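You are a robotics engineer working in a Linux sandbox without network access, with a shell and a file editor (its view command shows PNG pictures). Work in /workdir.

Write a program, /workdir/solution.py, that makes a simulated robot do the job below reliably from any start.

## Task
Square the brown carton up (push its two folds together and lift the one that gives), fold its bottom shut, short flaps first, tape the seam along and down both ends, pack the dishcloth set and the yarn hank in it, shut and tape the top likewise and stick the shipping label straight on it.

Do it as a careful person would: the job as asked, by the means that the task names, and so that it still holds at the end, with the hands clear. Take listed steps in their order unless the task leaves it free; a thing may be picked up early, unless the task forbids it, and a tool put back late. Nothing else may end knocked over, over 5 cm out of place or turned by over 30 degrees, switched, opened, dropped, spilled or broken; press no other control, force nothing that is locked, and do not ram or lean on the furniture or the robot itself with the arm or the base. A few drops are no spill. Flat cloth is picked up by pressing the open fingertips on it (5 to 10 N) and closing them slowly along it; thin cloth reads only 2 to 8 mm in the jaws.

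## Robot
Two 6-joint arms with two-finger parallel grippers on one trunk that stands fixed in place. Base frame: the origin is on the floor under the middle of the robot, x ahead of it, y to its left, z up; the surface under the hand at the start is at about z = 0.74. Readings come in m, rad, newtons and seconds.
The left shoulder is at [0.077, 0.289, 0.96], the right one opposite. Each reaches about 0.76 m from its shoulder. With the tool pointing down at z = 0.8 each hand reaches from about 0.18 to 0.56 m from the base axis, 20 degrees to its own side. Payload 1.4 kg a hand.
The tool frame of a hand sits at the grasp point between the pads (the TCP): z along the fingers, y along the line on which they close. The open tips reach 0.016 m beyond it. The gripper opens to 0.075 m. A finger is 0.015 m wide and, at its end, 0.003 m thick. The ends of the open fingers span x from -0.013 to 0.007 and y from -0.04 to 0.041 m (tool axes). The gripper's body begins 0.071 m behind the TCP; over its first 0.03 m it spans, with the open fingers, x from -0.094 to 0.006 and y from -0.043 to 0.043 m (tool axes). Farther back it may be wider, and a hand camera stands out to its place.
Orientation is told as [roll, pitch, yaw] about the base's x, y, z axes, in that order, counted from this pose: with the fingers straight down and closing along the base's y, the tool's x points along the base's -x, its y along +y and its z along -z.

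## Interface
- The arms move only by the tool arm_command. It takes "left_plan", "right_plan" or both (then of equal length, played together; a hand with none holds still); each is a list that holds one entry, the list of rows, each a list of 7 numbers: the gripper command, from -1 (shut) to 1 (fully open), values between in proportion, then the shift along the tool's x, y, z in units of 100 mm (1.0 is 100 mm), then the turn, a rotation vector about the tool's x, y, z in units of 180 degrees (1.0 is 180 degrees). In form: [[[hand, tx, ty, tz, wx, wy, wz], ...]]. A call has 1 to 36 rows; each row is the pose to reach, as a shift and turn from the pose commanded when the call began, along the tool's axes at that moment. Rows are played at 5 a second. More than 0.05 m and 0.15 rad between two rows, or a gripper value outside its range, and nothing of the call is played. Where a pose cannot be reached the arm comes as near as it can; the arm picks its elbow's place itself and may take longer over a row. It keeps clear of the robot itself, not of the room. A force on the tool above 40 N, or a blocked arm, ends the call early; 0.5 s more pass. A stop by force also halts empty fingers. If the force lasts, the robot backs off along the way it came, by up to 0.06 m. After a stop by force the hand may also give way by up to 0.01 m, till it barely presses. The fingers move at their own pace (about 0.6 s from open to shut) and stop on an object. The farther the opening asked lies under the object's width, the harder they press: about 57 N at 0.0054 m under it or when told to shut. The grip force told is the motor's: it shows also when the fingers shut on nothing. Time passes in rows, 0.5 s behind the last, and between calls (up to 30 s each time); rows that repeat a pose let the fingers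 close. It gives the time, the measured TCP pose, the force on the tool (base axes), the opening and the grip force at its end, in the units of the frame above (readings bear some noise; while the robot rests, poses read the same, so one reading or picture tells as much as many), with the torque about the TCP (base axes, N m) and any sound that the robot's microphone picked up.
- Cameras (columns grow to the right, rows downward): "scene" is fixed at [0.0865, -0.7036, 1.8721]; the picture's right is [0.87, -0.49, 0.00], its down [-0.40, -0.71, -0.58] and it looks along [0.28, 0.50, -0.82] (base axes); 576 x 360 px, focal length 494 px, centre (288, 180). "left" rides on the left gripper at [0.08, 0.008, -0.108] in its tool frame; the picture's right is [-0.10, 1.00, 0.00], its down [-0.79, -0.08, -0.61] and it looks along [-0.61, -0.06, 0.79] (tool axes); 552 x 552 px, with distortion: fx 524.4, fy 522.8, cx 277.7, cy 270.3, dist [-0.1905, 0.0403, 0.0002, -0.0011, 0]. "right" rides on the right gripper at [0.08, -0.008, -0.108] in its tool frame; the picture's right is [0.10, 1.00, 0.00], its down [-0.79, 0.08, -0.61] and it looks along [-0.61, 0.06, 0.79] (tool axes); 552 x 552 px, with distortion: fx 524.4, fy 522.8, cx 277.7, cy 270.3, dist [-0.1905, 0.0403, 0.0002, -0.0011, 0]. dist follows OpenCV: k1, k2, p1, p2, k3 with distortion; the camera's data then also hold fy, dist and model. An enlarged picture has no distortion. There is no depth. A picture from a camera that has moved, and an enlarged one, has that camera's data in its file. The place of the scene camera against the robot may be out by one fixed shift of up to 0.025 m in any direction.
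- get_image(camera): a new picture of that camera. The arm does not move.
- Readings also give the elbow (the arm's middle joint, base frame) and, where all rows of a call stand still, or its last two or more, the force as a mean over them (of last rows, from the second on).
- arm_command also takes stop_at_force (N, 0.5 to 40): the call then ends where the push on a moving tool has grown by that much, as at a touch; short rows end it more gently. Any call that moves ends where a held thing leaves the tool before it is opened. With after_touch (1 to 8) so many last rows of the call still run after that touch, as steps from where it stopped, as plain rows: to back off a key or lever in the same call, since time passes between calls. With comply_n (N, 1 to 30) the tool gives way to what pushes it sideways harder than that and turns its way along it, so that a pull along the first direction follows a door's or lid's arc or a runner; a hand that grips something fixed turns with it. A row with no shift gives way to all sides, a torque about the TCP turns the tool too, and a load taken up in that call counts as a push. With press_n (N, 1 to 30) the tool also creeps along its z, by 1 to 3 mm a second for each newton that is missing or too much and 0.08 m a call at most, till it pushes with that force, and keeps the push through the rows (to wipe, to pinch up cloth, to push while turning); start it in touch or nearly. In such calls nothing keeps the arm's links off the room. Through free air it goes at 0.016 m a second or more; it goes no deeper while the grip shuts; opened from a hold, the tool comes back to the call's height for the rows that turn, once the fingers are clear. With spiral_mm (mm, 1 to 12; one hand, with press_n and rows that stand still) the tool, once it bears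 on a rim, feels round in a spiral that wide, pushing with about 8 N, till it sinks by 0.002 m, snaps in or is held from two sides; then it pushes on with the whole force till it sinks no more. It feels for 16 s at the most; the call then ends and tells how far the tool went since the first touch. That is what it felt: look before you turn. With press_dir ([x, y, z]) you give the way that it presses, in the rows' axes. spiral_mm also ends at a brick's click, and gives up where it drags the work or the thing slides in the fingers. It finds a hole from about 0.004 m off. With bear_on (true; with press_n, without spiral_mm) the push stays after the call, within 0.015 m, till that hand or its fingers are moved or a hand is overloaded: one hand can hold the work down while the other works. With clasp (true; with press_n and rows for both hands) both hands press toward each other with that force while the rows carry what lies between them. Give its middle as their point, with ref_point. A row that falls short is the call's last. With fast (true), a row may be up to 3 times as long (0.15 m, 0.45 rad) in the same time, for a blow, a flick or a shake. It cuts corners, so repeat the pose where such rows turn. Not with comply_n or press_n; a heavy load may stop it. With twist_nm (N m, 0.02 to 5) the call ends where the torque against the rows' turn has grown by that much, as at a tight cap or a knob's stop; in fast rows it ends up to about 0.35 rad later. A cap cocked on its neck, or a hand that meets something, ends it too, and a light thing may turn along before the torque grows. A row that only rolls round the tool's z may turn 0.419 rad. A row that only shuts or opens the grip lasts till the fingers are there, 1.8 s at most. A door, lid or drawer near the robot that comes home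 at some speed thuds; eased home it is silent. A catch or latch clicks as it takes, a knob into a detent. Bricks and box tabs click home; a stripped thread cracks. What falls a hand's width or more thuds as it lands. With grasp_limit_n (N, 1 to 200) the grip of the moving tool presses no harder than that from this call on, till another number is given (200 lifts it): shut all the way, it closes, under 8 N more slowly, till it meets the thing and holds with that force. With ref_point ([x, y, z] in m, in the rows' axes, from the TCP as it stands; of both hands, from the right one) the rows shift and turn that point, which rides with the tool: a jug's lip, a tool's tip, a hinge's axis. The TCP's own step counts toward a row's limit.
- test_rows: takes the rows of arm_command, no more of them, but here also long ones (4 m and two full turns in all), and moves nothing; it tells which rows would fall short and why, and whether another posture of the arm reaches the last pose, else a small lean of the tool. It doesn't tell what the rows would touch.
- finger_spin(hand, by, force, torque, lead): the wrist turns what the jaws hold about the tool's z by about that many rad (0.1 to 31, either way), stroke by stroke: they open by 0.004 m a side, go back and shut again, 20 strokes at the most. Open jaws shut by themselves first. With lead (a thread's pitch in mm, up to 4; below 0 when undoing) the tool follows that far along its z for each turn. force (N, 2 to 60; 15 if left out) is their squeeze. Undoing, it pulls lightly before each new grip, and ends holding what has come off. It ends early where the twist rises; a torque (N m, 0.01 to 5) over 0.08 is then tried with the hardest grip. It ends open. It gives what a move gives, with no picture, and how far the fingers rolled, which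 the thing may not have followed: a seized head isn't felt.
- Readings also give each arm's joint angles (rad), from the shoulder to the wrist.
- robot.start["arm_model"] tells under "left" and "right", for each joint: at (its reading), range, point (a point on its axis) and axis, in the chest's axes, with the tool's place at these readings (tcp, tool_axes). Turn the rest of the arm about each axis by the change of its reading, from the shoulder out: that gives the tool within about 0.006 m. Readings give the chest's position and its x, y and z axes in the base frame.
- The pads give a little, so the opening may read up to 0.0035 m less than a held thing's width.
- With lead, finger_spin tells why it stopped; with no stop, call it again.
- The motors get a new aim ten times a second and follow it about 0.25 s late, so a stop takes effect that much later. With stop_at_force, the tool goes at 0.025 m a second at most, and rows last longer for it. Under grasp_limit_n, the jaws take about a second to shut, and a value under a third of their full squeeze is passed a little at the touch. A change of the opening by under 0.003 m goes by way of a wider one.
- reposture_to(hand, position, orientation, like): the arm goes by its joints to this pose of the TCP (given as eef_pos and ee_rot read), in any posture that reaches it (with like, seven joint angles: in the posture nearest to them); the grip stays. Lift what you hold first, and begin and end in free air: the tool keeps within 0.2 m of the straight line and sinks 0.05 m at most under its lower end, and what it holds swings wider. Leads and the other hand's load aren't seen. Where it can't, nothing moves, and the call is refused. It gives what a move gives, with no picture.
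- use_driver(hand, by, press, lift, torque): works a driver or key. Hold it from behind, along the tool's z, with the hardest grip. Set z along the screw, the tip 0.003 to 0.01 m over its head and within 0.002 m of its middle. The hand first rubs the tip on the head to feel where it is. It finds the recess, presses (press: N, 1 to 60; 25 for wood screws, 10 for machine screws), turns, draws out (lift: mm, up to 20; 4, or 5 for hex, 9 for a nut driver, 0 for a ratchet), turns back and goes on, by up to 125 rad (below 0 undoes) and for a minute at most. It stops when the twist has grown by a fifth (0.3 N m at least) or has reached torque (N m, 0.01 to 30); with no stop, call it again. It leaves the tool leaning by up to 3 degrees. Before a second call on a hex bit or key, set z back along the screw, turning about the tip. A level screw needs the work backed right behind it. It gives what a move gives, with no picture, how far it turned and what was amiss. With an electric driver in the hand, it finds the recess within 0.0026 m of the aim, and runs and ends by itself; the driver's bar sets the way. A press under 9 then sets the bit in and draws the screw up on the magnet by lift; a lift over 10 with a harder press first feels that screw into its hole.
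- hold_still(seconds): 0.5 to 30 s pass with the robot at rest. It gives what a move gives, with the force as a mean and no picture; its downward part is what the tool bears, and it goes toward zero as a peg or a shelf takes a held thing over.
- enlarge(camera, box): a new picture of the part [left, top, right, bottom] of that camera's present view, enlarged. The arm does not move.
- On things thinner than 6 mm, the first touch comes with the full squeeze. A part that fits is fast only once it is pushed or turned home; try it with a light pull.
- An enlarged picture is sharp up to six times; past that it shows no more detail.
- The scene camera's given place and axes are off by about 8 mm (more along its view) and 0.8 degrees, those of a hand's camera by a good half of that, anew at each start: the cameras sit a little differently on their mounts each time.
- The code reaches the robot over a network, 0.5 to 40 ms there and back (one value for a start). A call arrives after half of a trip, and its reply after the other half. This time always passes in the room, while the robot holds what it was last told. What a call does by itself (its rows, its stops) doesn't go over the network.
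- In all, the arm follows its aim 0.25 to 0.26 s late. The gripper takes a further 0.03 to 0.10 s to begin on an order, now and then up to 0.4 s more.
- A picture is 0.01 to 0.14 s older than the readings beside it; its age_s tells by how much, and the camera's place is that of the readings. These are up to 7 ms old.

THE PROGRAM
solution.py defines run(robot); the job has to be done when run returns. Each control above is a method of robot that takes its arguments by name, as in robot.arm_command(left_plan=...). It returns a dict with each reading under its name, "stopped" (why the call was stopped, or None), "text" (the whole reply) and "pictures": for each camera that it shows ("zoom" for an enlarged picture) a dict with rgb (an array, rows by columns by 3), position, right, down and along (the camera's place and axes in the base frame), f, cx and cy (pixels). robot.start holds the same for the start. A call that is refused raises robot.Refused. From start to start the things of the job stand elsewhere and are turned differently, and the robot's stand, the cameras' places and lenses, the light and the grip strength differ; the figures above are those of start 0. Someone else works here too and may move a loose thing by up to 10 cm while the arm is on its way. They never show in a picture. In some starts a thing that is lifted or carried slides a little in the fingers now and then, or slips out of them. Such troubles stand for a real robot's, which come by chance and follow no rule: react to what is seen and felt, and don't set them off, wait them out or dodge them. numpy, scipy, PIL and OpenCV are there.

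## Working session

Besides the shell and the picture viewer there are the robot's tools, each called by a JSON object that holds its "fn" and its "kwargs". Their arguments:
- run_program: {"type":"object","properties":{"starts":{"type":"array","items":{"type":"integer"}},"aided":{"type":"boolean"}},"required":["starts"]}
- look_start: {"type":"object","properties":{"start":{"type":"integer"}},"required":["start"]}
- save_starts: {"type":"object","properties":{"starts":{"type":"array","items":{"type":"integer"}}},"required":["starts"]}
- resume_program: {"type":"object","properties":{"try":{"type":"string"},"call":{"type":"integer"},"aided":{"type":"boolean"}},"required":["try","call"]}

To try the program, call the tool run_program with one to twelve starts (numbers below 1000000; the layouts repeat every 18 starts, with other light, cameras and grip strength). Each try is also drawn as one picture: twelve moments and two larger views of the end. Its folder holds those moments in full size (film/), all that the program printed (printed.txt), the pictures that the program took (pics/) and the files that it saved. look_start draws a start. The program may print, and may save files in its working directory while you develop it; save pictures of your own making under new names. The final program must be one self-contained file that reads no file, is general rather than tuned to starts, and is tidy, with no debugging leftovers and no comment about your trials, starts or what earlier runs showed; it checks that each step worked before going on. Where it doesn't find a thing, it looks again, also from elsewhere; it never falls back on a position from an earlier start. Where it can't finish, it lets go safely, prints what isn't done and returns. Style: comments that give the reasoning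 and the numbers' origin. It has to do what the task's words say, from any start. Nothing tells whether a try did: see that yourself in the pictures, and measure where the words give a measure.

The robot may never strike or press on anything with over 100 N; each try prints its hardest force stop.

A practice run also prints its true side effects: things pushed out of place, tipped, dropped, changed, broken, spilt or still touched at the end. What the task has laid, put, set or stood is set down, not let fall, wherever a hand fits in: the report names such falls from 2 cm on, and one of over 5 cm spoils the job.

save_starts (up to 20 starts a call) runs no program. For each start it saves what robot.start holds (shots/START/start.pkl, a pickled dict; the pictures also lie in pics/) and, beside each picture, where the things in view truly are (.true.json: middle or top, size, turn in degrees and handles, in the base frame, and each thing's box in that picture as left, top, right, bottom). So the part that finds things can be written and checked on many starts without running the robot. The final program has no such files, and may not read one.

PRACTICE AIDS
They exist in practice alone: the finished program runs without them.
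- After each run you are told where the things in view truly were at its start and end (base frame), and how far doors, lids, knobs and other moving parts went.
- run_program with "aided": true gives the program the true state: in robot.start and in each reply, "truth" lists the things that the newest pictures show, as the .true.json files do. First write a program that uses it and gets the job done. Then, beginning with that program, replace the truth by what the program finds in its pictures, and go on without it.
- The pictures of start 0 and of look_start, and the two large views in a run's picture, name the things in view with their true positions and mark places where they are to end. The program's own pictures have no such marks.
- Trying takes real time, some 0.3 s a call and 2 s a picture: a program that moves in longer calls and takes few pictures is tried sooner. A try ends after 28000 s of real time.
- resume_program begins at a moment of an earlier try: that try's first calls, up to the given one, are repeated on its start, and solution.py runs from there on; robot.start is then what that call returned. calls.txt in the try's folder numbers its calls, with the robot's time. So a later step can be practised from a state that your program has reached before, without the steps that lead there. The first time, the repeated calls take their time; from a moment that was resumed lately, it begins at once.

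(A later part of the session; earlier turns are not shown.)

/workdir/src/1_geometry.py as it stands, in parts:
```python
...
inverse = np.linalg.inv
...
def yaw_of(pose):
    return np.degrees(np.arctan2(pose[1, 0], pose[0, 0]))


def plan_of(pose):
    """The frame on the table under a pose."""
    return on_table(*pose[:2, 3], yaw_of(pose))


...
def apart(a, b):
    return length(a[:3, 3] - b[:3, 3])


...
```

```bash
cd /workdir && cat src/6_handling.py && sed -n 1,130p src/8_tape.py
```

```text
# ----------------------------------------------------- taking and setting down

@dataclass
class Grasp:
    """The ways to take a thing."""
    ways: list  # (cost, the tool's poses in its frame, from the hover to the hold)
    opening: float
    width: tuple  # what the jaws may read when they have it
    force: float


HOVER = 0.07  # from this much higher the fingers clear a thing and can see it


def item_way(flip=0, tilt=0, roll=0):
    """Along the fingers toward an item's middle, and just short of it."""
    line = rz(flip) @ at(z=0.026) @ rx(roll) @ ry(tilt)
    return [line @ at(z=z) @ DOWN for z in (HOVER, 0.008)]


def raised(pose, height):
    return at(z=height) @ pose


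class Handling:
    """Picks things up and puts them down."""

    def __init__(self, arms, bench):
        self.arms, self.bench = arms, bench
        self.hold = None  # the left hand's pose in the frame of the item in it

    def _best_way(self, name, grasp):
        plan = plan_of(self.bench.place[name])
        return self.arms.choose(THINGS[name].hand, grasp.ways, lambda _, way: plan @ way,
                                grasp.opening, (name, "table"), lambda cost, _: cost)[1]

    def within_reach(self, name, grasp):
        poses = self.bench.place[name] @ self._best_way(name, grasp)
        return self.arms.solve(THINGS[name].hand, poses)[1].min() > 0.04

    def line_up(self, name, grasp):
        """Hover over a thing till the hand's camera sees it where the hand
        expects it, since it may have been moved meanwhile. Returns the way."""
        arms, bench, thing = self.arms, self.bench, THINGS[name]
        for _ in range(5):
            frame, way = plan_of(bench.place[name]), self._best_way(name, grasp)
            arms.travel(thing.hand, frame @ way[0], grasp.opening)
            seen = bench.look(thing.hand).settle(name, frame)
            if seen is None:
                bench.find_again(name)
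                continue
            bench.note(name, seen)
            if apart(seen, frame) < 0.02 and abs(yaw_of(inverse(frame) @ seen)) < 8:
                return way
        raise Setback(f"the hand did not get over the {name}")

    def take(self, name, grasp):
        """Shut the fingers on a thing; returns the tool's pose in its frame."""
        arms, hand = self.arms, THINGS[name].hand
        for _ in range(3):
            way = self.line_up(name, grasp)
            poses = plan_of(self.bench.place[name]) @ way
            arms.move({hand: poses}, speed=0.05, dwell=0.2)
            dbg('reach', name, (arms.pose(hand) - poses[-1])[:3, 3])  # dev
            if apart(arms.pose(hand), poses[-1]) < 0.012:
                arms.shut(hand, grasp.force)
                dbg('take', name, arms.opening(hand), xy(self.bench.place[name]), true(name))  # dev
                if grasp.width[0] < arms.opening(hand) < grasp.width[1]:
                    del arms.room[name]
                    return way[-1]
                arms.move(jaws={hand: grasp.opening}, dwell=0.4)
            arms.move({hand: poses[::-1]})
        raise Setback(f"the fingers did not get hold of the {name}")

    def take_item(self, name, grasp):
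        arms, self.hold = self.arms, self.take(name, grasp)
        balls = [(x, 0, 0.026, 0.032) for x in (-0.075, -0.035, 0.035, 0.075)]
        arms.load[LEFT] = Load(name, place_balls(inverse(self.hold), balls), 1.0)
        # An end that lies under the robot's beam is drawn out first.
        ends = apply(self.bench.place[name], corners(*zip(*THINGS[name].blocks[0])))
        out = at(max(BEAM.high[0] + 0.01 - ends[:, 0].min(), 0)) @ arms.aim[LEFT]
        arms.move({LEFT: [raised(out, 0.008), raised(out, HOVER)]}, speed=0.08)
        inhand(LEFT, name, self.hold)  # dev

    def off_centre(self, name):
        """How far along the tool's x the held item's middle lies from its aim."""
        frame = self.arms.pose(LEFT) @ inverse(self.hold)
        seen = self.bench.look(LEFT).centre_on(frame, name)
        return (inverse(frame) @ seen)[0, 3] * self.hold[0, 0]

    def release(self, hand, opening):
        self.arms.load[hand] = Load()
        self.arms.move(push={hand: 0.0}, jaws={hand: opening}, dwell=0.6)

    def find_what_slipped(self):
        """Jaws that have shut all the way have lost their load. Unless that was
        in the carton, it lies on the table again."""
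        arms = self.arms
        for hand, load in list(arms.load.items()):
            if load.weight and arms.opening(hand) < 0.01:
                self.release(hand, WIDE)
                x, y, _ = abs(arms.tips(hand, self.bench.carton))
                if load.name in (GUN, FALLEN_GUN):
                    self.bench.locate(FALLEN_GUN)
                elif x > HINGE or y > END:
                    self.bench.locate(load.name)

    def free_place(self, name, frames, poses, needed=()):
        """The nearest of some frames where a held thing finds bare table, clear
        of all else and of some blocks, and where the hand takes its poses."""
        arms, hand, old = self.arms, THINGS[name].hand, plan_of(self.bench.place[name])
        plan = np.vstack([
            corners(np.linspace(low[0] - 0.006, high[0] + 0.006, 5),
                    (low[1] - 0.008, high[1] + 0.008), (0,)) for low, high in THINGS[name].blocks])
        blocks = [*needed, *(block for other in (*THINGS, "leaflet", "walls")
                             for block in arms.room.get(other, ()))]
        bare = cKDTree(self.bench.bare)

        def crowding(frame):
            points = apply(frame, plan)
            air = min(block.distance(points + (0, 0, 0.025)).min() for block in blocks)
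            off_table = max(bare.query(points)[0].max() - 0.008, 0)
            return 40 * (max(0.03 - air, 0) + off_table) + apart(frame, old)

        frames = [f for f in frames if arms.solve(hand, poses(f))[1].min() > 0.1]
        options = [(f,) for f in sorted(frames or [old], key=crowding)[:60]]
        return arms.choose(hand, options, poses, WIDE, ("table",), crowding)[0]

    def set_down(self, needed):
        """Set the item down out of some blocks, where an upright hand can take
        it again."""
        def poses(frame):
            return [raised(frame @ h, z) for h in (hold, item_way(flip)[-1])
                    for z in (0, HOVER)]

        arms, name, hold = self.arms, self.arms.load[LEFT].name, self.hold
        flip = 0 if hold[0, 0] < 0 else 180
        frames = [on_table(x, y, yaw + flip) for x, y, yaw in product(
            np.arange(0.22, 0.56, 0.03), np.arange(0.1, 0.65, 0.03), range(-90, 91, 30))]
        frame = self.free_place(name, frames, poses, needed)
        dbg('shift', name, xy(self.bench.place[name]), xy(frame))  # dev
        arms.travel(LEFT, raised(frame @ hold, HOVER))
        inhand(LEFT, name, hold)  # dev
        arms.move({LEFT: frame @ hold}, push={LEFT: (0, 0, -2)}, speed=0.06)
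        self.release(LEFT, WIDE)
        arms.move({LEFT: raised(frame @ hold, HOVER)})
        self.bench.note(name, frame)

    def _in_carton(self, z, side=0.0):
        """The hand with an item at a height over the carton's floor, toward its
        near (-1) or its far (1) wall. The hand is too broad to stand upright
        there, so it leans to the middle. High up, the wrist only gets there if
        the fingers point outward."""
        pose = self.bench.carton @ tool_at(0.034 * side, 0, item_way()[-1][2, 3] + z,
                                           lean=14 * side, spin=-90)
        pivot = at(*pose[:3, 3]) @ rz(bearing(LEFT, pose[:3, 3]))
        tilted = pivot @ ry(-np.arange(0, 26, 2)) @ inverse(pivot) @ pose
        return tilted[np.minimum(self.arms.solve(LEFT, tilted)[1], 0.06).argmax()]

    def pack(self, name, side):
        """Lay an item along a long wall of the carton."""
        arms, bench = self.arms, self.bench
        self.take_item(name, UPRIGHT_GRASP)
        way = [self._in_carton(z, share * side) for z, share in (
            (OVER_FLAPS, 0), (0.15, 0), (0.115, 0.2), (0.06, 1), (0.012, 1))]
        arms.travel(LEFT, way[0])
        bench.confirm_carton()
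        inhand(LEFT, name, self.hold)  # dev
        off = self.off_centre(name)
        dbg('off', off)  # dev
        if abs(off) > 0.018:  # the hand would then not fit in beside the end wall
            raise Setback(f"the {name} has slid in the fingers")
        way = way @ at(-off)
        arms.move({LEFT: way}, speed=0.06)
        arms.move(push={LEFT: (0, 0, -2)}, dwell=0.2)
        dbg('pack', arms.tips(LEFT, bench.carton), arms.opening(LEFT), true(name), true())  # dev
        self.release(LEFT, min(arms.opening(LEFT) + 0.012, WIDE))
        arms.move({LEFT: way[::-1]}, speed=0.08)

    def packed(self, side):
        """Whether something hides the board along a long wall of the carton."""
        self.arms.travel(LEFT, self._in_carton(OVER_FLAPS), WIDE)
        view, lying = self.bench.look(LEFT), self.bench.carton @ at(0.04 * side, 0, 0.055)
        patch = [corners((-0.02, 0.02), (-0.08, 0.08), (0,))]
        dbg('packed', view.judge(lying, patch, view.colour("board"))); snap('packed', view, (lying, patch))  # dev
        # The hank is slim and its band is board-coloured, so it may only hide half.
        return view.judge(lying, patch, view.colour("board"))[1] < 0.8


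OVER_FLAPS = TOP_UP + FLAP + 0.035
FULL_GRIP = 200
ITEM_GRIP = 12  # the full grip would crush the dishcloth box
# The items are 0.052 and 0.055 m wide; the pads take up to 0.0035 m off that.
# A hand that is to go into the carton has to hold them upright.
UPRIGHT_GRASP = Grasp([(0, item_way(flip)) for flip in (0, 180)], WIDE, (0.03, 0.062), ITEM_GRIP)
ANY_GRASP = Grasp([(abs(tilt) / 40 + abs(roll) / 11, item_way(flip, tilt, roll))
                   for flip, tilt, roll in product((0, 180), (0, -15, -30), range(-24, 25, 6))],
                  WIDE, (0.03, 0.066), ITEM_GRIP)




# --------------------------------------------------------------- tape and label

def gun_way(skew=0, roll=0):
    """Down to the handle next to the roll, where the gun's weight has the least
    lever, and tilted so that the wrist stays above the robot's beam while taping.
    A wrist that cannot turn far enough takes it askew, and a hand that is close
    to the beam leans away from that; the jaws then set the gun straight."""
    line = at(0.038, 0, 0.029 + 0.0004 * abs(roll)) @ rx(roll)  # leaning lowers one fingertip
    return [line @ tool_at(0, 0, z - 0.008, spin=180 + skew) @ ry(13) for z in (HOVER, 0)]


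def gun_load(name, hold):
    balls = [(-0.048, 0, 0.029, 0.017), (-0.015, 0, 0.029, 0.017), (*ROLL, ROLL_RADIUS),
             (0.2, -0.02, 0.029, 0.03), (*ROLLER[:2], 0.012, 0.014), (*ROLLER[:2], 0.046, 0.014)]
    return Load(name, place_balls(inverse(hold), balls), 4.5,
                *apply(inverse(hold), [(0.096, 0.015, 0.025), ROLLER]))


GUN_HOLD, GUN_MIDDLE = gun_way()[-1], at(0.094, 0.017)
GUN_GRASP = Grasp([(abs(skew) / 12 + abs(roll) / 30, gun_way(skew, roll))
                   for skew, roll in product(range(0, -25, -4), range(-20, 6, 5))],
                  0.05, (0.017, 0.031), FULL_GRIP)
GUN_LOAD = gun_load(GUN, GUN_HOLD)
# On an edge, the gun tips over beyond 25 degrees; so from each rest it is turned to:
TURNED = {-180: -108, -90: -30, 90: 30, 0: 0}
TAPING_YAW = 56  # with the seam along the robot's y, the arms would cross
DOWN_THE_END = 0.058  # the leaflet shows the tape half way down the end walls
ON_WALL = END + ROLLER_RADIUS


class Taping:
    """Runs the gun from the right end wall over the seam to the left one,
    while the left hand holds first the flaps and then the carton."""

    def __init__(self, arms, bench, handling):
        self.arms, self.bench, self.handling = arms, bench, handling
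        self.home, self.borrowed, self.regripped = at(), False, False  # the gun's

    def gun_at_home(self):
        off = inverse(self.home @ GUN_MIDDLE) @ self.bench.place[GUN] @ GUN_MIDDLE
        return apart(off, at()) < 0.04 and abs(yaw_of(off)) < 28

    def take_gun(self):
        """Taken from the side, the gun may sit crooked. It is then laid down
        a little clearer of the beam and taken again."""
        arms = self.arms
        for last in (False, True):
            hold = self.handling.take(GUN, GUN_GRASP)
            if not (self.borrowed or self.gun_at_home()):
                self.home = self.bench.place[GUN]
            arms.load[RIGHT], self.borrowed = GUN_LOAD, True
            inhand(RIGHT, GUN, GUN_HOLD)  # dev
            arms.move({RIGHT: raised(arms.aim[RIGHT], HOVER)}, speed=0.06)
            if last or abs(hold[1, 2]) < 0.2:
                break
            self.put_gun_back()

    def put_gun_back(self):
        """Lay it where it was, as nearly as the wrist turns and the beam allows."""
        def poses(skew, ahead):
            frame = at(ahead) @ self.home @ GUN_MIDDLE @ rz(skew) @ inverse(GUN_MIDDLE)
            return [raised(frame @ GUN_HOLD, z) for z in (HOVER, 0)]

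        arms, options = self.arms, product(range(0, -23, -2), (0, 0.014, 0.028))
        above, down = poses(*arms.choose(RIGHT, options, poses, GUN_GRASP.opening, ("table",),
                                         lambda skew, ahead: abs(skew) / 12 + 20 * ahead))
        arms.travel(RIGHT, above)
        inhand(RIGHT, GUN, GUN_HOLD)  # dev
        arms.move({RIGHT: down}, {RIGHT: (0, 0, -2)}, speed=0.05)
        self.handling.release(RIGHT, GUN_GRASP.opening)
        self.bench.note(GUN, down @ inverse(GUN_HOLD))
        arms.move({RIGHT: above})

    def return_gun(self):
        for _ in range(3):
            if self.arms.load[RIGHT].name == GUN:
                self.put_gun_back()
            self.handling.line_up(GUN, GUN_GRASP)
            if self.gun_at_home():
                self.borrowed = False
                return
            self.take_gun()
        raise Setback("the gun does not lie where it was")

    def right_gun(self):
        """A gun that has fallen may stand on its edge or lie upside down. It is
        taken from above and turned toward its plate till it lies on that."""
        arms, bench = self.arms, self.bench
        for _ in range(5):
            if arms.load[RIGHT].name == FALLEN_GUN:
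                self._lay_over(roll_of(bench.place[FALLEN_GUN]))
            self.handling.line_up(FALLEN_GUN, GUN_GRASP)
            if not roll_of(bench.place[FALLEN_GUN]):
                del arms.room[FALLEN_GUN]
                bench.note(GUN, plan_of(bench.place.pop(FALLEN_GUN)))
                return
            self.handling.take(FALLEN_GUN, GUN_GRASP)
            rest = gun_resting(roll_of(bench.place[FALLEN_GUN]))
            arms.load[RIGHT] = gun_load(FALLEN_GUN, inverse(rest) @ GUN_HOLD)
            arms.move({RIGHT: raised(arms.aim[RIGHT], HOVER)}, speed=0.06)
        raise Setback("the gun does not lie on its plate")

    def _lay_over(self, roll):
        """Set the gun down turned so far that it tips on to its next face."""
        turned = TURNED[roll]
        hold = gun_resting(turned) @ inverse(gun_resting(roll)) @ GUN_HOLD

        def poses(frame):
            return [raised(frame @ h, z) for h in (hold, GUN_HOLD) for z in (0, HOVER)]

        arms, frames = self.arms, [on_table(*place) for place in product(
            np.arange(0.24, 0.62, 0.03), np.arange(-0.65, -0.1, 0.03), range(-100, 121, 20))]
        frame = self.handling.free_place(FALLEN_GUN, frames, poses)
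        dbg('lay over', roll, xy(frame), arms.opening(RIGHT))  # dev
        arms.travel(RIGHT, raised(frame @ hold, HOVER))
        arms.move({RIGHT: frame @ hold}, {RIGHT: (0, 0, -2)}, speed=0.05)
        snap('over', self.bench.zoom(frame[:3, 3], 0.5), (frame @ gun_resting(turned), GUN_SHAPE))  # dev
        self.handling.release(RIGHT, WIDE)
        self.bench.note(FALLEN_GUN, frame @ gun_resting(turned))
        arms.move({RIGHT: raised(frame @ hold @ at(z=-0.06), 0.03)}, speed=0.06)
        self.bench.locate(FALLEN_GUN)

    @staticmethod
    def rolling(top, y, z, tilt=0):
        """The hand's pose with the roller at a place and the gun hanging above
        it, its handle tilted ahead."""
        return top @ at(0, y, z) @ rx(-tilt) @ rz(180) @ ry(90) @ inverse(at(*ROLLER)) @ GUN_HOLD
```

```bash
cd /workdir && cat src/9_job.py && cat /tmp/x1.py
```

```text
# ------------------------------------------------------------------- the job

TRIES = 6  # for each step


def lack(distance, wanted):
    return max(wanted - distance, 0)


def near(frame, goal):
    return apart(frame, goal) < 0.02 and abs(yaw_of(inverse(goal) @ frame)) < 6


def facing(x, y):
    """A place for the carton, turned so that it spares both wrists alike."""
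    return on_table(x, y, 75 * y)


class Job:
    def __init__(self, robot):
        self.arms = arms = Arms(robot)
        self.bench = bench = Bench(robot, arms)
        self.handling = Handling(arms, bench)
        self.carton = Carton(arms, bench)
        self.taping = Taping(arms, bench, self.handling)
        self.labelling = Labelling(arms, bench, self.handling)
        self.spot = self.open_spot = self.flat_spot = None
        self.needed = []  # the room that the carton and the left hand need
        self.wall_angle = 0

    def steps(self):
        def shutting(face, height):
            return [(f"folding the {face}'s short flaps", partial(self.fold_short_flaps, height)),
                    (f"folding the {face}'s long flaps", partial(self.fold_long_flaps, height)),
                    (f"taping the {face}", partial(self.tape, height)),
                    ("putting the gun back", self.taping.return_gun),
                    (f"checking the {face}'s tape", partial(self.check_tape, height))]

        square = partial(tube, 90)
        bottom_up, top_up = partial(standing, BOTTOM_UP), partial(standing, TOP_UP)
        taped = partial(bottom_up, 90, 90, 90)
        return [
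            ("finding the things", self.plan),
            ("squaring the carton up", self.square_up),
            ("turning it bottom up", partial(self.tumble, square, HINGE, bottom_up, TUBE)),
            *shutting("bottom", BOTTOM_UP),
            ("laying it on its side", partial(self.tumble, taped, TUBE, lying_shut, HINGE)),
            ("turning it top up", partial(self.tumble, lying_shut, HINGE, top_up, TOP_UP / 2)),
            ("packing the dishcloth set", partial(self.pack, CLOTHS, -1)),
            ("packing the yarn hank", partial(self.pack, YARN, 1)),
            *shutting("top", TOP_UP),
            ("laying the label on", self.lay_label),
            ("pressing the label on", self.press_label)]

    def attempt(self, step):
        """Do a step. Each one begins with a look, so after a setback the hands
        only have to let go before it is done again."""
        for count in range(TRIES):
            try:
                if count:
                    self.let_go()
                return step()
            except Setback as setback:
                print("Setback:", setback)
                dbg('SETBACK', where_of(setback), setback, true())  # dev
        raise Setback("too many setbacks")

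    def let_go(self):
        """Take the hands off the work and lay down what they hold."""
        for hand in (RIGHT, LEFT):
            self.arms.back_off(hand)
        self.handling.find_what_slipped()
        if FALLEN_GUN in self.bench.place:
            self.taping.right_gun()
        if self.arms.load[RIGHT].name == GUN:
            self.taping.put_gun_back()
        if self.arms.load[LEFT].name:
            self.handling.set_down(self.needed)

    def _air(self, points, names=(GUN, LABEL, "leaflet")):
        return min(block.distance(points).min()
                   for name in names for block in self.arms.room[name])

    def _choose_spot(self):
        """Where the carton is to be shut and taped: as near as the table, the
        gun, the feeder and the leaflet allow to (0.42, -0.02), where both
        arms have the most to spare in their joints."""
        def cost(spot):
            point = spot[:3, 3]
            x, y, _ = point
            crowding = (lack(self._air(point, [GUN]), 0.16) + lack(self._air(point, [LABEL]), 0.2)
                        + lack(self._air(point, ["leaflet"]), 0.18) + lack(x, 0.42) / 2
                        + lack(x - self.bench.near_edge, 0.115))
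            return 5 * crowding + np.hypot(x - 0.42, y + 0.02)
        spots = [facing(x, y) for x, y in product(
            np.arange(0.40, 0.52, 0.01), np.arange(-0.12, 0.13, 0.01))]
        self.spot = min(spots, key=cost)
        # To reach into it from above, the left arm needs it a little nearer.
        self.open_spot = facing(max(self.spot[0, 3] - 0.02, 0.395), max(self.spot[1, 3], 0.05))

    def _choose_flat_spot(self):
        """Where the flat carton is to be opened: near the spot, with room for
        the right hand beside it."""
        outline = corners(np.r_[-TUBE:TUBE:7j], np.r_[FOLD:END:7j], (0,))

        def cost(frame):
            hand = self.carton.at_right_fold(frame, 10, 0, 0.02)
            gap = self.arms.gaps(RIGHT, joints_of(RIGHT, hand)[0], 0,
                                 (FLAT, CLOTHS, YARN, "table", "arm")).min()
            crowding = (lack(self._air(apply(frame, outline)), 0.025) + lack(gap, 0.02)
                        + lack(frame[0, 3] - self.bench.near_edge, 0.1))
            return 8 * crowding + apart(frame, at(y=0.08) @ self.spot)
        self.flat_spot = min((on_table(x, y) for x, y in product(
            np.arange(0.34, 0.53, 0.015), np.arange(-0.05, 0.25, 0.015))), key=cost)

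    def plan(self):
        self.bench.survey()
        self._choose_spot()
        self._choose_flat_spot()
        dbg('spots', xy(self.spot), xy(self.open_spot), xy(self.flat_spot))  # dev

    def make_room(self, flat_spot):
        """Move the items out of the way of the carton and the left hand."""
        self.needed = [Block(self.spot, (-0.14, -0.14, 0), (0.14, 0.14, 0.1)),
                       Block(self.open_spot, (-TUBE, -END, 0), (TUBE, 0.16, 0.1)),
                       Block(flat_spot, (-TUBE, FOLD, 0), (TUBE, 0.19, 0.1)),
                       Block(flat_spot, (-0.02, 0, 0), (0.1, 0.28, 0.1))]
        for name in (CLOTHS, YARN, CLOTHS):  # the first may have waited for the second's place
            points = self.arms.room[name][0].points(7)
            if min(block.distance(points).min() for block in self.needed) < 0.005:
                self.handling.take_item(name, ANY_GRASP)
                self.handling.set_down(self.needed)

    def square_up(self):
        for _ in range(12):
            if self.wall_angle > 20:
                _, self.wall_angle = self.bench.see_carton(self.wall_angle, tube=tube)
            if 78 < self.wall_angle < 102:
                self.bench.note_carton(self.bench.carton, tube(90))
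                self.make_room(self.bench.carton)  # it may have slid toward an item
                return
            if self.wall_angle > 20:
                self.make_room(self.bench.carton)
                self.wall_angle = self.carton.fold_over(self.wall_angle)
                continue
            self.make_room(self.flat_spot)
            self.bench.locate(FLAT)
            if near(self.bench.carton, self.flat_spot):
                self.make_room(self.bench.carton)
                self.wall_angle = 30  # it may give, even if the push ends early
                self.wall_angle = self.carton.push_folds_together()
            else:
                self.carton.slide(self.flat_spot)
        raise Setback("the carton did not stay square")

    def tumble(self, before, height, after, new_height):
        """Turn the carton head over heels, from one shape to another."""
        for _ in range(3):
            if "after" in self.bench.see_carton(before=before, after=after):
                return
            self.carton.carry(self.open_spot, height, new_height)
            self.bench.note_carton(self.open_spot, after())
        raise Setback("the carton did not turn over")

    def bring(self, goal, height, **shapes):
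        """Carry the standing carton to a frame, unless it is there; returns
        which of some shapes it has."""
        for _ in range(4):
            name, = self.bench.see_carton(**shapes)
            if near(self.bench.carton, goal):
                return name
            self.carton.carry(goal, height - 0.04)
            self.bench.note_carton(goal, self.bench.shape)
        raise Setback("the carton did not get to its place")

    def fold_short_flaps(self, height):
        shapes = {"upright": partial(standing, height), "folded": partial(standing, height, 68)}
        self.bring(self.open_spot, height, **shapes)
        self.carton.fold_short_flaps(height)
        self.check_folded(shapes)

    def fold_long_flaps(self, height):
        shapes = {"upright": partial(standing, height, 68),
                  "begun": partial(standing, height, 85, 0, 40),
                  "folded": partial(standing, height, 87, 52, 52)}
        begun = self.bring(self.open_spot, height, **shapes) != "upright"
        self.carton.fold_long_flaps(height, begun)
        self.check_folded(shapes)

    def check_folded(self, shapes):
        self.bench.note_carton(self.bench.carton, shapes["folded"]())
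        if "folded" not in self.bench.see_carton(**shapes):
            raise Setback("the flaps did not stay folded")

    def tape(self, height):
        self.bring(self.spot @ rz(TAPING_YAW), height)
        top = self.bench.carton @ at(z=height)
        self.taping.hold_shut(top)
        self.taping.take_gun()
        self.taping.lay(top)
        self.bench.note_carton(self.bench.carton, standing(height, 90, 90, 90))

    def check_tape(self, height):
        self.bring(self.spot, height)
        if not all(self.taping.covered(self.bench.carton @ at(z=height), hand) for hand in SIDE):
            self.tape(height)
            self.taping.return_gun()
            raise Setback("the tape had a gap, and another strip has been laid")

    def pack(self, name, side):
        self.bring(self.open_spot, TOP_UP)
        if name in self.arms.room:
            if not self.handling.within_reach(name, UPRIGHT_GRASP):
                self.handling.take_item(name, ANY_GRASP)
                self.handling.set_down([])
            self.handling.pack(name, side)
        if not self.handling.packed(side):
            self.bench.locate(name)
            raise Setback(f"the {name} does not lie in the carton")

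    def lay_label(self):
        self.bring(self.labelling.plan(self.spot), TOP_UP)
        if self.arms.load[RIGHT].name != LABEL:
            self.labelling.take()
        self.labelling.lay()

    def press_label(self):
        self.labelling.press_on()
        self.bench.see_carton()
        if not self.labelling.straight():
            raise Setback("the label does not lie flat and straight")


def run(robot):
    job = Job(robot)
    steps = job.steps()
    try:
        while steps:
            job.attempt(steps[0][1])
            del steps[0]
        print("The carton is packed, taped and labelled.")
    except (Setback, robot.Refused):
        print("Not done:", "; ".join(what for what, _ in steps))
        with suppress(Setback, robot.Refused):
            job.let_go()
            for hand in SIDE:
                job.arms.park(hand, lambda bulk: 0)



@_patch(Job,'tape')
def _(old,s,h):
    a,b,t=s.arms,s.bench,s.taping
    if not t.borrowed: s.bring(s.spot @ rz(TAPING_YAW), h); t.home,t.borrowed=b.place[GUN],True
    def tip(to):
        s.handling.take(FALLEN_GUN,GUN_GRASP); r=roll_of(b.place[FALLEN_GUN])
        a.load[RIGHT]=gun_load(FALLEN_GUN,inverse(gun_resting(r))@GUN_HOLD); a.move({RIGHT: raised(a.aim[RIGHT], HOVER)}, speed=0.06)
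        keep=TURNED[r]; TURNED[r]=to
        try: t._lay_over(r)
        finally: TURNED[r]=keep
        dbg('TIPPED',r,to,roll_of(b.place[FALLEN_GUN]))
    while TESTS:
        test=TESTS.pop(0); b.note(FALLEN_GUN,b.place[GUN]); del a.room[GUN]
        for to in test: tip(to)
        t.right_gun(); dbg('RIGHTED',xy(b.place[GUN]))
TESTS=[(-80,),(80,),(-80,-150)]
```

```bash
cd /workdir && sed -n 140,246p src/4_sight.py && grep -n "def locate" -A62 src/5_bench.py
```

```text
        it touches, as far as 0.03 m round it."""
        inside = self.outline(frame, shape) > 0
        _, labels = cv2.connectedComponents(np.uint8(image > 0.5))
        patches = np.isin(labels, labels[inside]) & (labels > 0)
        outside = cv2.distanceTransform(np.uint8(~inside), cv2.DIST_L2, 3)
        near = outside < 0.03 * self.scale(frame[:3, 3])
        counted = near & (self.open > 0) & (patches | (self.light > -0.9))
        both, either = inside & patches & counted, (inside | patches) & counted
        return both.sum() / max(either.sum(), 1)

    def fit(self, frame, shapes_of, images, angles=(), stride=0.01):
        """Shift and turn a frame on the table, and change the shapes' angles,
        till each shape covers the most of its colour and the least else. Nearly
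        black pixels (fingers, deep shade) count neither way."""
        lit, plan = above(self.light, -0.9, 0.2), plan_of(frame)
        worths = [np.float32((image - (1 - image) * lit) * self.open).ravel() for image in images]

        def unpack(x):
            moved = plan @ at(*x[:2] * stride) @ rz(400 * stride * x[2])
            return moved @ inverse(plan) @ frame, np.add(angles, 10 * x[3:])

        def cost(x):
            moved, bent = unpack(x)
            return -sum(worth @ self.outline(moved, shape).ravel()
                        for worth, shape in zip(worths, shapes_of(*bent)))

        x = np.zeros(3 + len(angles))
        for size in (1.5, -1.0, 0.4):
            simplex = x + size * np.eye(len(x) + 1, len(x))
            x = minimize(cost, x, method="Nelder-Mead", options={
                "initial_simplex": simplex, "xatol": 0.03, "fatol": 1e9}).x
        return unpack(x)

    def search(self, thing, middle, reach):
        """The best place for a thing within a reach of a point: its colours
        are mapped as from above, and its plan is tried at every turn."""
        cell = 0.004
        half = int(length(np.array(thing.blocks)[..., :2]).max() / cell) + 5
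        steps = cell * np.arange(-half - int(reach / cell), half + int(reach / cell) + 1)
        maps = []
        for name, shape in thing.looks:
            height = TABLE + np.vstack(shape)[:, 2].mean()
            grid = np.stack(np.broadcast_arrays(
                middle[0] + steps, middle[1] + steps[:, None], height), -1)
            maps.append(self.sample(self.colour(name), grid, unseen=0.2))
        best = -np.inf, None
        for yaw in range(0, thing.symmetry, 8):
            score = 0
            for plan, (_, shape) in zip(maps, thing.looks):
                inner = paint((2 * half + 1,) * 2, [
                    half + apply(rz(yaw), part)[:, :2] / cell for part in shape])
                rim = cv2.dilate(inner, disc(5)) - cv2.dilate(inner, disc(1))
                stencil = np.float32(inner / inner.sum() - 0.6 * rim / rim.sum())
                score = score + cv2.matchTemplate(plan, stencil, cv2.TM_CCORR)
            _, top, _, (i, j) = cv2.minMaxLoc(score)
            if top > best[0]:
                best = top, on_table(middle[0] + steps[i + half],
                                     middle[1] + steps[j + half], yaw)
        return best[1]

    def find(self, name, middle, reach):
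        """A thing's frame, or None if it does not show near a point."""
        return self.settle(name, self.search(THINGS[name], middle, reach))

    def settle(self, name, frame):
        """A thing's exact frame from a rough one, or None if it is not there."""
        def refined(frame):
            frame, _ = self.fit(frame, lambda: shapes, images, stride=0.005)
            if name == CLOTHS:  # an end of it is often out of the picture
                return self.centre_on(frame, name)
            return self._by_slots(frame) if name == FLAT else frame

        def odds(frame):
            """One look has to be plain, and together they must not be poor."""
            seen, match = np.transpose([self.judge(frame, *look) for look in looks])
            match = match[seen > 0.3]
            return (match.max(initial=0) > 0.5) * np.prod((match + 0.1) / 0.4)

        looks = [(shape, self.colour(colour)) for colour, shape in THINGS[name].looks]
        shapes, images = zip(*looks[:THINGS[name].sharp])
        frame = max((refined(plan_of(frame) @ rest) for rest in THINGS[name].rests),
                    key=lambda frame: sum(self.overlap(frame, *look) for look in looks))
        return frame if odds(frame) > 1 else None

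    def centre_on(self, frame, name):
        """Shift an item along its length till its first look fits best. Where
        deep shade hides that colour, it is left where it is believed to be."""
        colour, shape = THINGS[name].looks[0]
        image = self.colour(colour)
        shifted = [frame @ at(x) for x in sorted(np.arange(-20, 21) * 0.002, key=abs)]
        masks = [self.outline(place, shape) * self.open for place in shifted]
        area, found = np.transpose([(mask.sum() + 1, (mask * image).sum()) for mask in masks])
        share = (found / area).max()
        return shifted[np.argmax(found - 0.42 * share * area) if share > 0.3 else 0]

    def _by_slots(self, frame):
        """The flat carton's outline fits both ways round. The dark slots
        between its flaps tell which: they are nearer to the left fold."""
        def darkest(frame):
            xs = np.r_[-0.115:-0.06:12j, 0.06:0.115:12j]
            ys = LONG / 2 - BROAD + np.linspace(-0.015, 0.015, 21)
            points = apply(frame, corners(xs, ys, (0.012,))).reshape(24, 21, 3)
            light = self.sample(self.light, points)
            return np.mean(light.min(1) - np.median(light, 1))
        return min(frame, frame @ at(y=-BROAD) @ rz(180), key=darkest)


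161:    def locate(self, name, hands=SIDE):
162-        """Find a thing anywhere on the table: with the scene camera if it
163-        shows there, else with the camera of the hand on its side."""
164-        side = SIDE[THINGS[name].hand]
165-        middle = np.array([0.45, 0.0 if name == FLAT else 0.3 * side, TABLE])
166-        self.stand_back(Block(at(*middle), (-0.3, -0.3, 0), (0.3, 0.3, 0.05)).points(7), hands)
167-        frame = self.zoom(middle, 0.8).find(name, middle, 0.4)
168-        if frame is not None and name != FLAT:
169-            self.stand_back(Block(frame, (-0.12, -0.12, 0), (0.12, 0.12, 0.05)).points(5), hands)
170-            frame = self.zoom(frame[:3, 3], 0.35).find(name, frame[:3, 3], 0.1)
171-        spots = list(middle + corners((-0.1, 0.1), side * np.r_[0, 0.15, -0.2], (0,)))
172-        while frame is None and spots:
173-            spot = spots.pop(0)
174-            frame = self.peer(THINGS[name].hand, spot).find(name, spot, 0.2)
175-        if frame is None:
176-            raise Setback(f"the {name} was not found")
177-        self.note(name, frame)
178-
179-    def find_again(self, name):
180-        """Look for a thing round its last place first, with one arm only."""
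181-        hand, point = THINGS[name].hand, self.arms.room[name][-1].points(2).mean(0)
182-        frame = self.peer(hand, point).find(name, self.place[name][:3, 3], 0.14)
183-        if frame is None:
184-            self.locate(name, [hand])
185-        else:
186-            self.note(name, frame)
187-
188-    @property
189-    def carton(self):
190-        return self.place[FLAT]
191-
192-    def note_carton(self, frame, shape):
193-        points = np.vstack(shape)
194-        self.place[FLAT], self.shape = frame, shape
195-        self.arms.room[FLAT] = [Block(frame, points.min(0), points.max(0))]
196-
197-    def carton_view(self, hands=SIDE):
198-        """The scene camera's picture of the carton, past arms drawn in."""
199-        points = self.arms.room[FLAT][0].points(4)
200-        self.stand_back(points, hands)
201-        view = self.zoom(points.mean(0), 0.5)
202-        # What shows inside of it may be table or packed things: that is left out.
203-        solid = cv2.morphologyEx(np.uint8(view.colour("board") > 0.5), cv2.MORPH_CLOSE, disc(3))
204-        view.open[binary_fill_holes(solid) > solid] = 0
205-        return view
206-
207-    def _fit_carton(self, view, shapes, angles=()):
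208-        """Lay the best of some shapes (functions of angles, by name) on the
209-        carton's picture; returns the overlap, the frame, its name and angles."""
210-        board, fits = view.colour("board"), []
211-        # The later guesses are for a carton that has been moved.
212-        for x, y in ((0, 0), (0.07, 0), (-0.07, 0), (0, 0.07), (0, -0.07)):
213-            for name, shape_of in shapes.items():
214-                frame, bent = view.fit(self.carton @ at(x, y), lambda *a: [shape_of(*a)],
215-                                       [board], angles)
216-                # Where the picture hardly tells them apart, the noted shape wins.
217-                noted = np.array_equal(np.vstack(shape_of(*angles)), np.vstack(self.shape))
218-                overlap = view.overlap(frame, shape_of(*bent), board) - 0.025 * (not noted)
219-                fits.append((overlap, frame, name, bent))
220-            best = max(fits, key=lambda fit: fit[0])
221-            if best[0] > 0.92:
222-                break
223-        dbg('carton', xy(best[1]), *best[2:], 'iou', *['%.3f' % f[0] for f in fits], true()); snap('carton', view, (best[1], shapes[best[2]](*best[3])))  # dev
```

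```bash
cd /workdir && ls runs | tail -8; ls runs/079*/ | head -60; grep -v '^ ' runs/079*/out.txt | cut -c1-200 | tail -40
```

```text
076_start80
076_start82
076_start83
076_start84
076_start85
077_start70
078_start70
079_start79
calls.txt
dbg_233_carton.jpg
dbg_233_carton.pkl
dbg_245_carton.jpg
dbg_245_carton.pkl
dbg_247_find_fall.jpg
dbg_247_find_fall.pkl
dbg_254_over.jpg
dbg_254_over.pkl
dbg_259_find_fall.jpg
dbg_259_find_fall.pkl
dbg_260_find_fall.jpg
dbg_260_find_fall.pkl
dbg_263_find_fall.jpg
dbg_263_find_fall.pkl
dbg_265_find_fall.jpg
dbg_265_find_fall.pkl
dbg_267_find_fall.jpg
dbg_267_find_fall.pkl
dbg_269_find_fall.jpg
dbg_269_find_fall.pkl
dbg_271_find_fall.jpg
dbg_271_find_fall.pkl
dbg_273_find_fall.jpg
dbg_273_find_fall.pkl
dbg_279_find_fall.jpg
dbg_279_find_fall.pkl
dbg_281_find_fall.jpg
dbg_281_find_fall.pkl
dbg_283_find_fall.jpg
dbg_283_find_fall.pkl
dbg_285_find_fall.jpg
dbg_285_find_fall.pkl
dbg_287_find_fall.jpg
dbg_287_find_fall.pkl
dbg_293_find_fall.jpg
dbg_293_find_fall.pkl
dbg_295_find_fall.jpg
dbg_295_find_fall.pkl
dbg_297_find_fall.jpg
dbg_297_find_fall.pkl
dbg_299_find_fall.jpg
dbg_299_find_fall.pkl
dbg_301_find_fall.jpg
dbg_301_find_fall.pkl
dbg_307_find_fall.jpg
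dbg_307_find_fall.pkl
dbg_309_find_fall.jpg
dbg_309_find_fall.pkl
dbg_311_find_fall.jpg
dbg_311_find_fall.pkl
dbg_313_find_fall.jpg
dbg_313_find_fall.pkl
dbg_315_find_fall.jpg
dbg_315_find_fall.pkl
dbg_321_find_fall.jpg
dbg_321_find_fall.pkl
dbg_323_find_fall.jpg
dbg_323_find_fall.pkl
dbg_325_find_fall.jpg
[297] find fallen gun hand (0.423, -0.623, 98.5) -90.0 None
[297] WARN choose _best_way:1420 r [0.167, (0.038, 0.001, -1.2)] spare -0.23 gap -0.018 walls 0.1s
[299] find fallen gun hand (0.423, -0.624, 98.3) -90.0 None
[299] WARN choose _best_way:1420 r [0.167, (0.038, 0.001, -1.2)] spare -0.22 gap -0.018 walls 0.1s
[301] find fallen gun hand (0.423, -0.624, 98.1) -90.0 None
[301] SETBACK let_go:2343>right_gun:2004>line_up:1441 the hand did not get over the fallen gun T wall - b[-,-,-,-] t[-,-,-,-]
[305] WARN choose _best_way:1420 r [0.167, (0.038, 0.001, -1.2)] spare -0.22 gap -0.018 walls 0.1s
[307] find fallen gun hand (0.423, -0.623, 97.9) -90.0 None
[307] WARN choose _best_way:1420 r [0.167, (0.038, 0.001, -1.2)] spare -0.22 gap -0.018 walls 0.1s
[309] find fallen gun hand (0.423, -0.624, 97.8) -90.0 None
[309] WARN choose _best_way:1420 r [0.167, (0.038, 0.001, -1.2)] spare -0.22 gap -0.019 walls 0.1s
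[311] find fallen gun hand (0.422, -0.624, 97.5) -90.0 None
[311] WARN choose _best_way:1420 r [0.167, (0.038, 0.001, -1.2)] spare -0.22 gap -0.019 walls 0.1s
[313] find fallen gun hand (0.423, -0.623, 97.9) -90.0 None
[313] WARN choose _best_way:1420 r [0.167, (0.038, 0.001, -1.2)] spare -0.22 gap -0.018 walls 0.1s
[315] find fallen gun hand (0.424, -0.623, 98.2) -90.0 None
[315] SETBACK let_go:2343>right_gun:2004>line_up:1441 the hand did not get over the fallen gun T wall - b[-,-,-,-] t[-,-,-,-]
[319] WARN choose _best_way:1420 r [0.167, (0.038, 0.001, -1.2)] spare -0.22 gap -0.017 walls 0.1s
[321] find fallen gun hand (0.423, -0.622, 97.9) -90.0 None
[321] WARN choose _best_way:1420 r [0.167, (0.038, 0.001, -1.2)] spare -0.22 gap -0.017 walls 0.1s
[323] find fallen gun hand (0.424, -0.622, 98.3) -90.0 None
[323] WARN choose _best_way:1420 r [0.167, (0.038, 0.001, -1.2)] spare -0.22 gap -0.017 walls 0.1s
[325] find fallen gun hand (0.423, -0.622, 98.0) -90.0 None
[325] WARN choose _best_way:1420 r [0.167, (0.038, 0.001, -1.2)] spare -0.22 gap -0.017 walls 0.1s
[327] find fallen gun hand (0.424, -0.622, 97.9) -90.0 None
[327] WARN choose _best_way:1420 r [0.167, (0.038, 0.001, -1.2)] spare -0.22 gap -0.017 walls 0.1s
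[329] find fallen gun hand (0.424, -0.622, 98.0) -90.0 None
[329] SETBACK let_go:2343>right_gun:2004>line_up:1441 the hand did not get over the fallen gun T wall - b[-,-,-,-] t[-,-,-,-]
[333] WARN choose _best_way:1420 r [0.167, (0.038, 0.001, -1.2)] spare -0.22 gap -0.017 walls 0.1s
[335] find fallen gun hand (0.423, -0.623, 98.8) -90.0 None
[335] WARN choose _best_way:1420 r [0.167, (0.038, 0.001, -1.2)] spare -0.23 gap -0.017 walls 0.1s
[337] find fallen gun hand (0.424, -0.622, 98.6) -90.0 None
[337] WARN choose _best_way:1420 r [0.167, (0.038, 0.001, -1.2)] spare -0.23 gap -0.017 walls 0.1s
[339] find fallen gun hand (0.423, -0.622, 98.1) -90.0 None
[339] WARN choose _best_way:1420 r [0.167, (0.038, 0.001, -1.2)] spare -0.22 gap -0.017 walls 0.1s
[341] find fallen gun hand (0.424, -0.622, 98.2) -90.0 None
[341] WARN choose _best_way:1420 r [0.167, (0.038, 0.001, -1.2)] spare -0.22 gap -0.017 walls 0.1s
[343] find fallen gun hand (0.423, -0.622, 98.2) -90.0 None
[343] SETBACK let_go:2343>right_gun:2004>line_up:1441 the hand did not get over the fallen gun T wall - b[-,-,-,-] t[-,-,-,-]
[343] == FAILED Setback('too many setbacks') T wall - b[-,-,-,-] t[-,-,-,-] 
```

```bash
cd /workdir && cat > /tmp/e.py <<'EOF'
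import sys; sys.path.insert(0,'/workdir'); from ed import *
sub(6,'''            if apart(seen, frame) < 0.02 and abs(yaw_of(inverse(frame) @ seen)) < 8:
''','''            if apart(plan_of(seen), frame) < 0.02 and abs(yaw_of(inverse(frame) @ seen)) < 8:
''')
EOF
python3 /tmp/e.py; grep -n "def yaw_of" -A4 src/1_geometry.py; grep -v '^ ' runs/079*/out.txt | cut -c1-200 | head -24; sed -i 's/^TESTS=.*/TESTS=[(-90,),(90,),(-90,-180)]/' /tmp/x1.py; X=/tmp/x1.py python3 build.py 5 runs/076_start79/ck5; rm -f v/a.png; python3 mont.py v/a.png 3 500 runs/079_start79/dbg_247* runs/079_start79/dbg_254_over.jpg runs/079_start79/dbg_260*.jpg runs/079_start79/dbg_265*.jpg 2>&1 | tail -1
```

```text
80:def yaw_of(pose):
81-    return np.degrees(np.arctan2(pose[1, 0], pose[0, 0]))
82-
83-
84-def plan_of(pose):
[232] == STEP 5 taping the bottom t 475.0 cpu 1
[233] carton (0.393, 0.048, 1.9) noted [] iou 0.960 T wall - b[-,-,-,-] t[-,-,-,-]
[233]  choose carry:1780 l [35.0, 0.0, -1.0] spare 0.60 gap 0.030 beam 0.3s
[233]  choose carry:1780 r [30.0, 60.0, 1.0] spare 0.27 gap 0.030 robot 0.2s
[237] confirm 0.92 seen 0.28
[239] clamp 0.2388 [-0.002  0.118  0.138] [ 0.002 -0.121  0.134]
[245] carton (0.418, -0.03, 52.5) noted [] iou 0.975 T wall - b[-,-,-,-] t[-,-,-,-]
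[245]  choose _best_way:1420 r [0.0, (0.038, 0.0, -0.0)] spare 0.67 gap 0.013 carton 0.1s
[247] find fallen gun hand (0.399, -0.264, -90.4) 0.0 None
[248] reach fallen gun [-0.001 -0.001 -0.   ]
[249] take fallen gun 0.0218 (0.399, -0.264, -90.4) None
[250] WARN choose free_place:1513 r [(0.42, -0.5, 100.0)] spare 0.12 gap -0.017 table 0.0s
[250] lay over 0.0 (0.42, -0.5, 100.0) 0.0218
[259] find fallen gun scene (0.426, -0.612, -87.8) 0.0 None
[260] find fallen gun scene (0.403, -0.621, -81.3) -90.0 None
[260] TIPPED 0.0 -80 -90.0
[260] WARN choose _best_way:1420 r [2.0, (0.038, -0.003, -10.6)] spare 0.00 gap -0.005 walls 0.0s
[260] WARN route attempt:2331>right_gun:2004>line_up:1433>travel:578 right fallen gun -0.0027 ends -0.0027 42 4.6258
[263] find fallen gun hand None False None
[263]  choose peer:1162 r [30.0, 0.0, 0.4] spare 0.98 gap 0.055 robot 0.0s
[265] find fallen gun hand (0.42, -0.622, 92.5) -90.0 None
[265] WARN choose _best_way:1420 r [0.167, (0.038, 0.001, -1.2)] spare -0.22 gap -0.022 walls 0.0s
[267] find fallen gun hand (0.423, -0.622, 100.0) -90.0 None
[267] WARN choose _best_way:1420 r [0.167, (0.038, 0.001, -1.2)] spare -0.23 gap -0.016 walls 0.1s
UNKNOWN lastindex _play 496
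UNKNOWN cost calibration 1076
AttributeError: 'NoneType' object has no attribute 'shape'
```

{"fn": "resume_program", "kwargs": {"try": "076_start79", "call": 232}}

```text
start 79: the program ran to its end; ended at 857 s after 171 calls; force stops 6, the hardest at 45 N; side effects: none; picture: runs/080_start79/film.png
truly, at the start (base frame, m): brown carton middle [0.452, 0.047, 0.742], turned -98.0 degrees; dishcloth set middle [0.335, 0.306, 0.765], turned 99.0 degrees; brown carton inside top [0.408, 0.053, 0.819], turned -98.0 degrees; yarn hank middle [0.547, 0.298, 0.766], turned -123.0 degrees; shipping label middle [0.554, -0.344, 0.815], turned -73.0 degrees; brown carton back bottom flap middle [0.343, -0.088, 0.751], turned to 0.0 degrees (shut 90.0, open 0.0); brown carton front bottom flap middle [0.364, 0.06, 0.742], turned to 0.0 degrees (shut 90.0, open 0.0); brown carton back wall middle [0.431, -0.101, 0.751], turned to 178.0 degrees (shut 90.0, open 0.0); brown carton left bottom flap middle [0.373, 0.094, 0.749], turned to 0.0 degrees (shut 90.0, open 0.0); brown carton left wall middle [0.457, 0.082, 0.749], turned to 2.0 degrees (shut 90.0, open 0.0); brown carton back top flap middle [0.519, -0.114, 0.751], turned to 0.0 degrees (shut 90.0, open 0.0); brown carton front top flap middle [0.54, 0.035, 0.742], turned to 0.0 degrees (shut 90.0, open 0.0); brown carton left top flap middle [0.541, 0.07, 0.749], turned to 0.0 degrees (shut 90.0, open 0.0); red tape gun middle [0.41, -0.351, 0.769], turned -89.0 degrees
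truly, at the end (base frame, m): brown carton middle [0.375, -0.078, 0.866], turned -38.0 degrees; dishcloth set middle [0.336, 0.439, 0.765], turned -90.0 degrees; brown carton inside top [0.422, -0.017, 0.911], turned -38.0 degrees; yarn hank middle [0.456, 0.529, 0.766], turned 120.0 degrees; shipping label middle [0.554, -0.344, 0.815], turned -73.0 degrees; red tape gun middle [0.39, -0.411, 0.769], turned -100.0 degrees; label feeder middle [0.579, -0.337, 0.777], turned -73.0 degrees; brown carton front top flap middle [0.375, -0.078, 0.778], turned to 0.7 degrees (shut 90.0, open 0.0); brown carton right wall middle [0.511, -0.086, 0.866], turned to 89.9 degrees (shut 90.0, open 0.0); brown carton right top flap middle [0.51, -0.086, 0.782], turned to 0.0 degrees (shut 90.0, open 0.0); brown carton front bottom flap middle [0.393, -0.055, 0.942], turned to 50.1 degrees (shut 90.0, open 0.0); brown carton right bottom flap middle [0.48, -0.063, 0.915], turned to 86.9 degrees (shut 90.0, open 0.0); brown carton left bottom flap middle [0.364, 0.028, 0.915], turned to 87.0 degrees (shut 90.0, open 0.0); brown carton back bottom flap middle [0.452, 0.02, 0.942], turned to 49.1 degrees (shut 90.0, open 0.0); brown carton back wall middle [0.47, 0.043, 0.866], turned to 90.1 degrees (shut 90.0, open 0.0); brown carton left wall middle [0.334, 0.051, 0.866], turned to 89.9 degrees (shut 90.0, open 0.0)
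truly, parts that move: brown carton back bottom flap turns from 90 (shut) to 0 (open) degrees: 0 at the start, 0 to 49.4 on the way, 49.1 at the end; brown carton front bottom flap turns from 90 (shut) to 0 (open) degrees: 0 at the start, 0 to 51.7 on the way, 50.1 at the end; brown carton back wall turns from 90 (shut) to 0 (open) degrees: 178 at the start, 90.1 to 178 on the way, 90.1 at the end; brown carton left bottom flap turns from 90 (shut) to 0 (open) degrees: 0 at the start, 0 to 87.8 on the way, 87 at the end; brown carton left wall turns from 90 (shut) to 0 (open) degrees: 2 at the start, 2 to 89.9 on the way, 89.9 at the end; brown carton back top flap turns from 90 (shut) to 0 (open) degrees: 0 at the start, 0 to 1.7 on the way, 1.3 at the end; brown carton front top flap turns from 90 (shut) to 0 (open) degrees: 0 at the start, 0 to 1.8 on the way, 0.7 at the end; brown carton left top flap turns from 90 (shut) to 0 (open) degrees: 0 at the start, 0 to 0 on the way, 0 at the end
Setback: stopped in row 1 (right hand): the force on the tool passed its limit at 40 N (the readings are from after the stop); the commanded pose is now the measured one
Setback: stopped in row 2 (right hand): the force on the tool passed its limit at 45 N (the readings are from after the stop); the commanded pose is now the measured one
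Setback: stopped in row 1 (right hand): the force on the tool passed its limit at 40 N (the readings are from after the stop); the commanded pose is now the measured one
```

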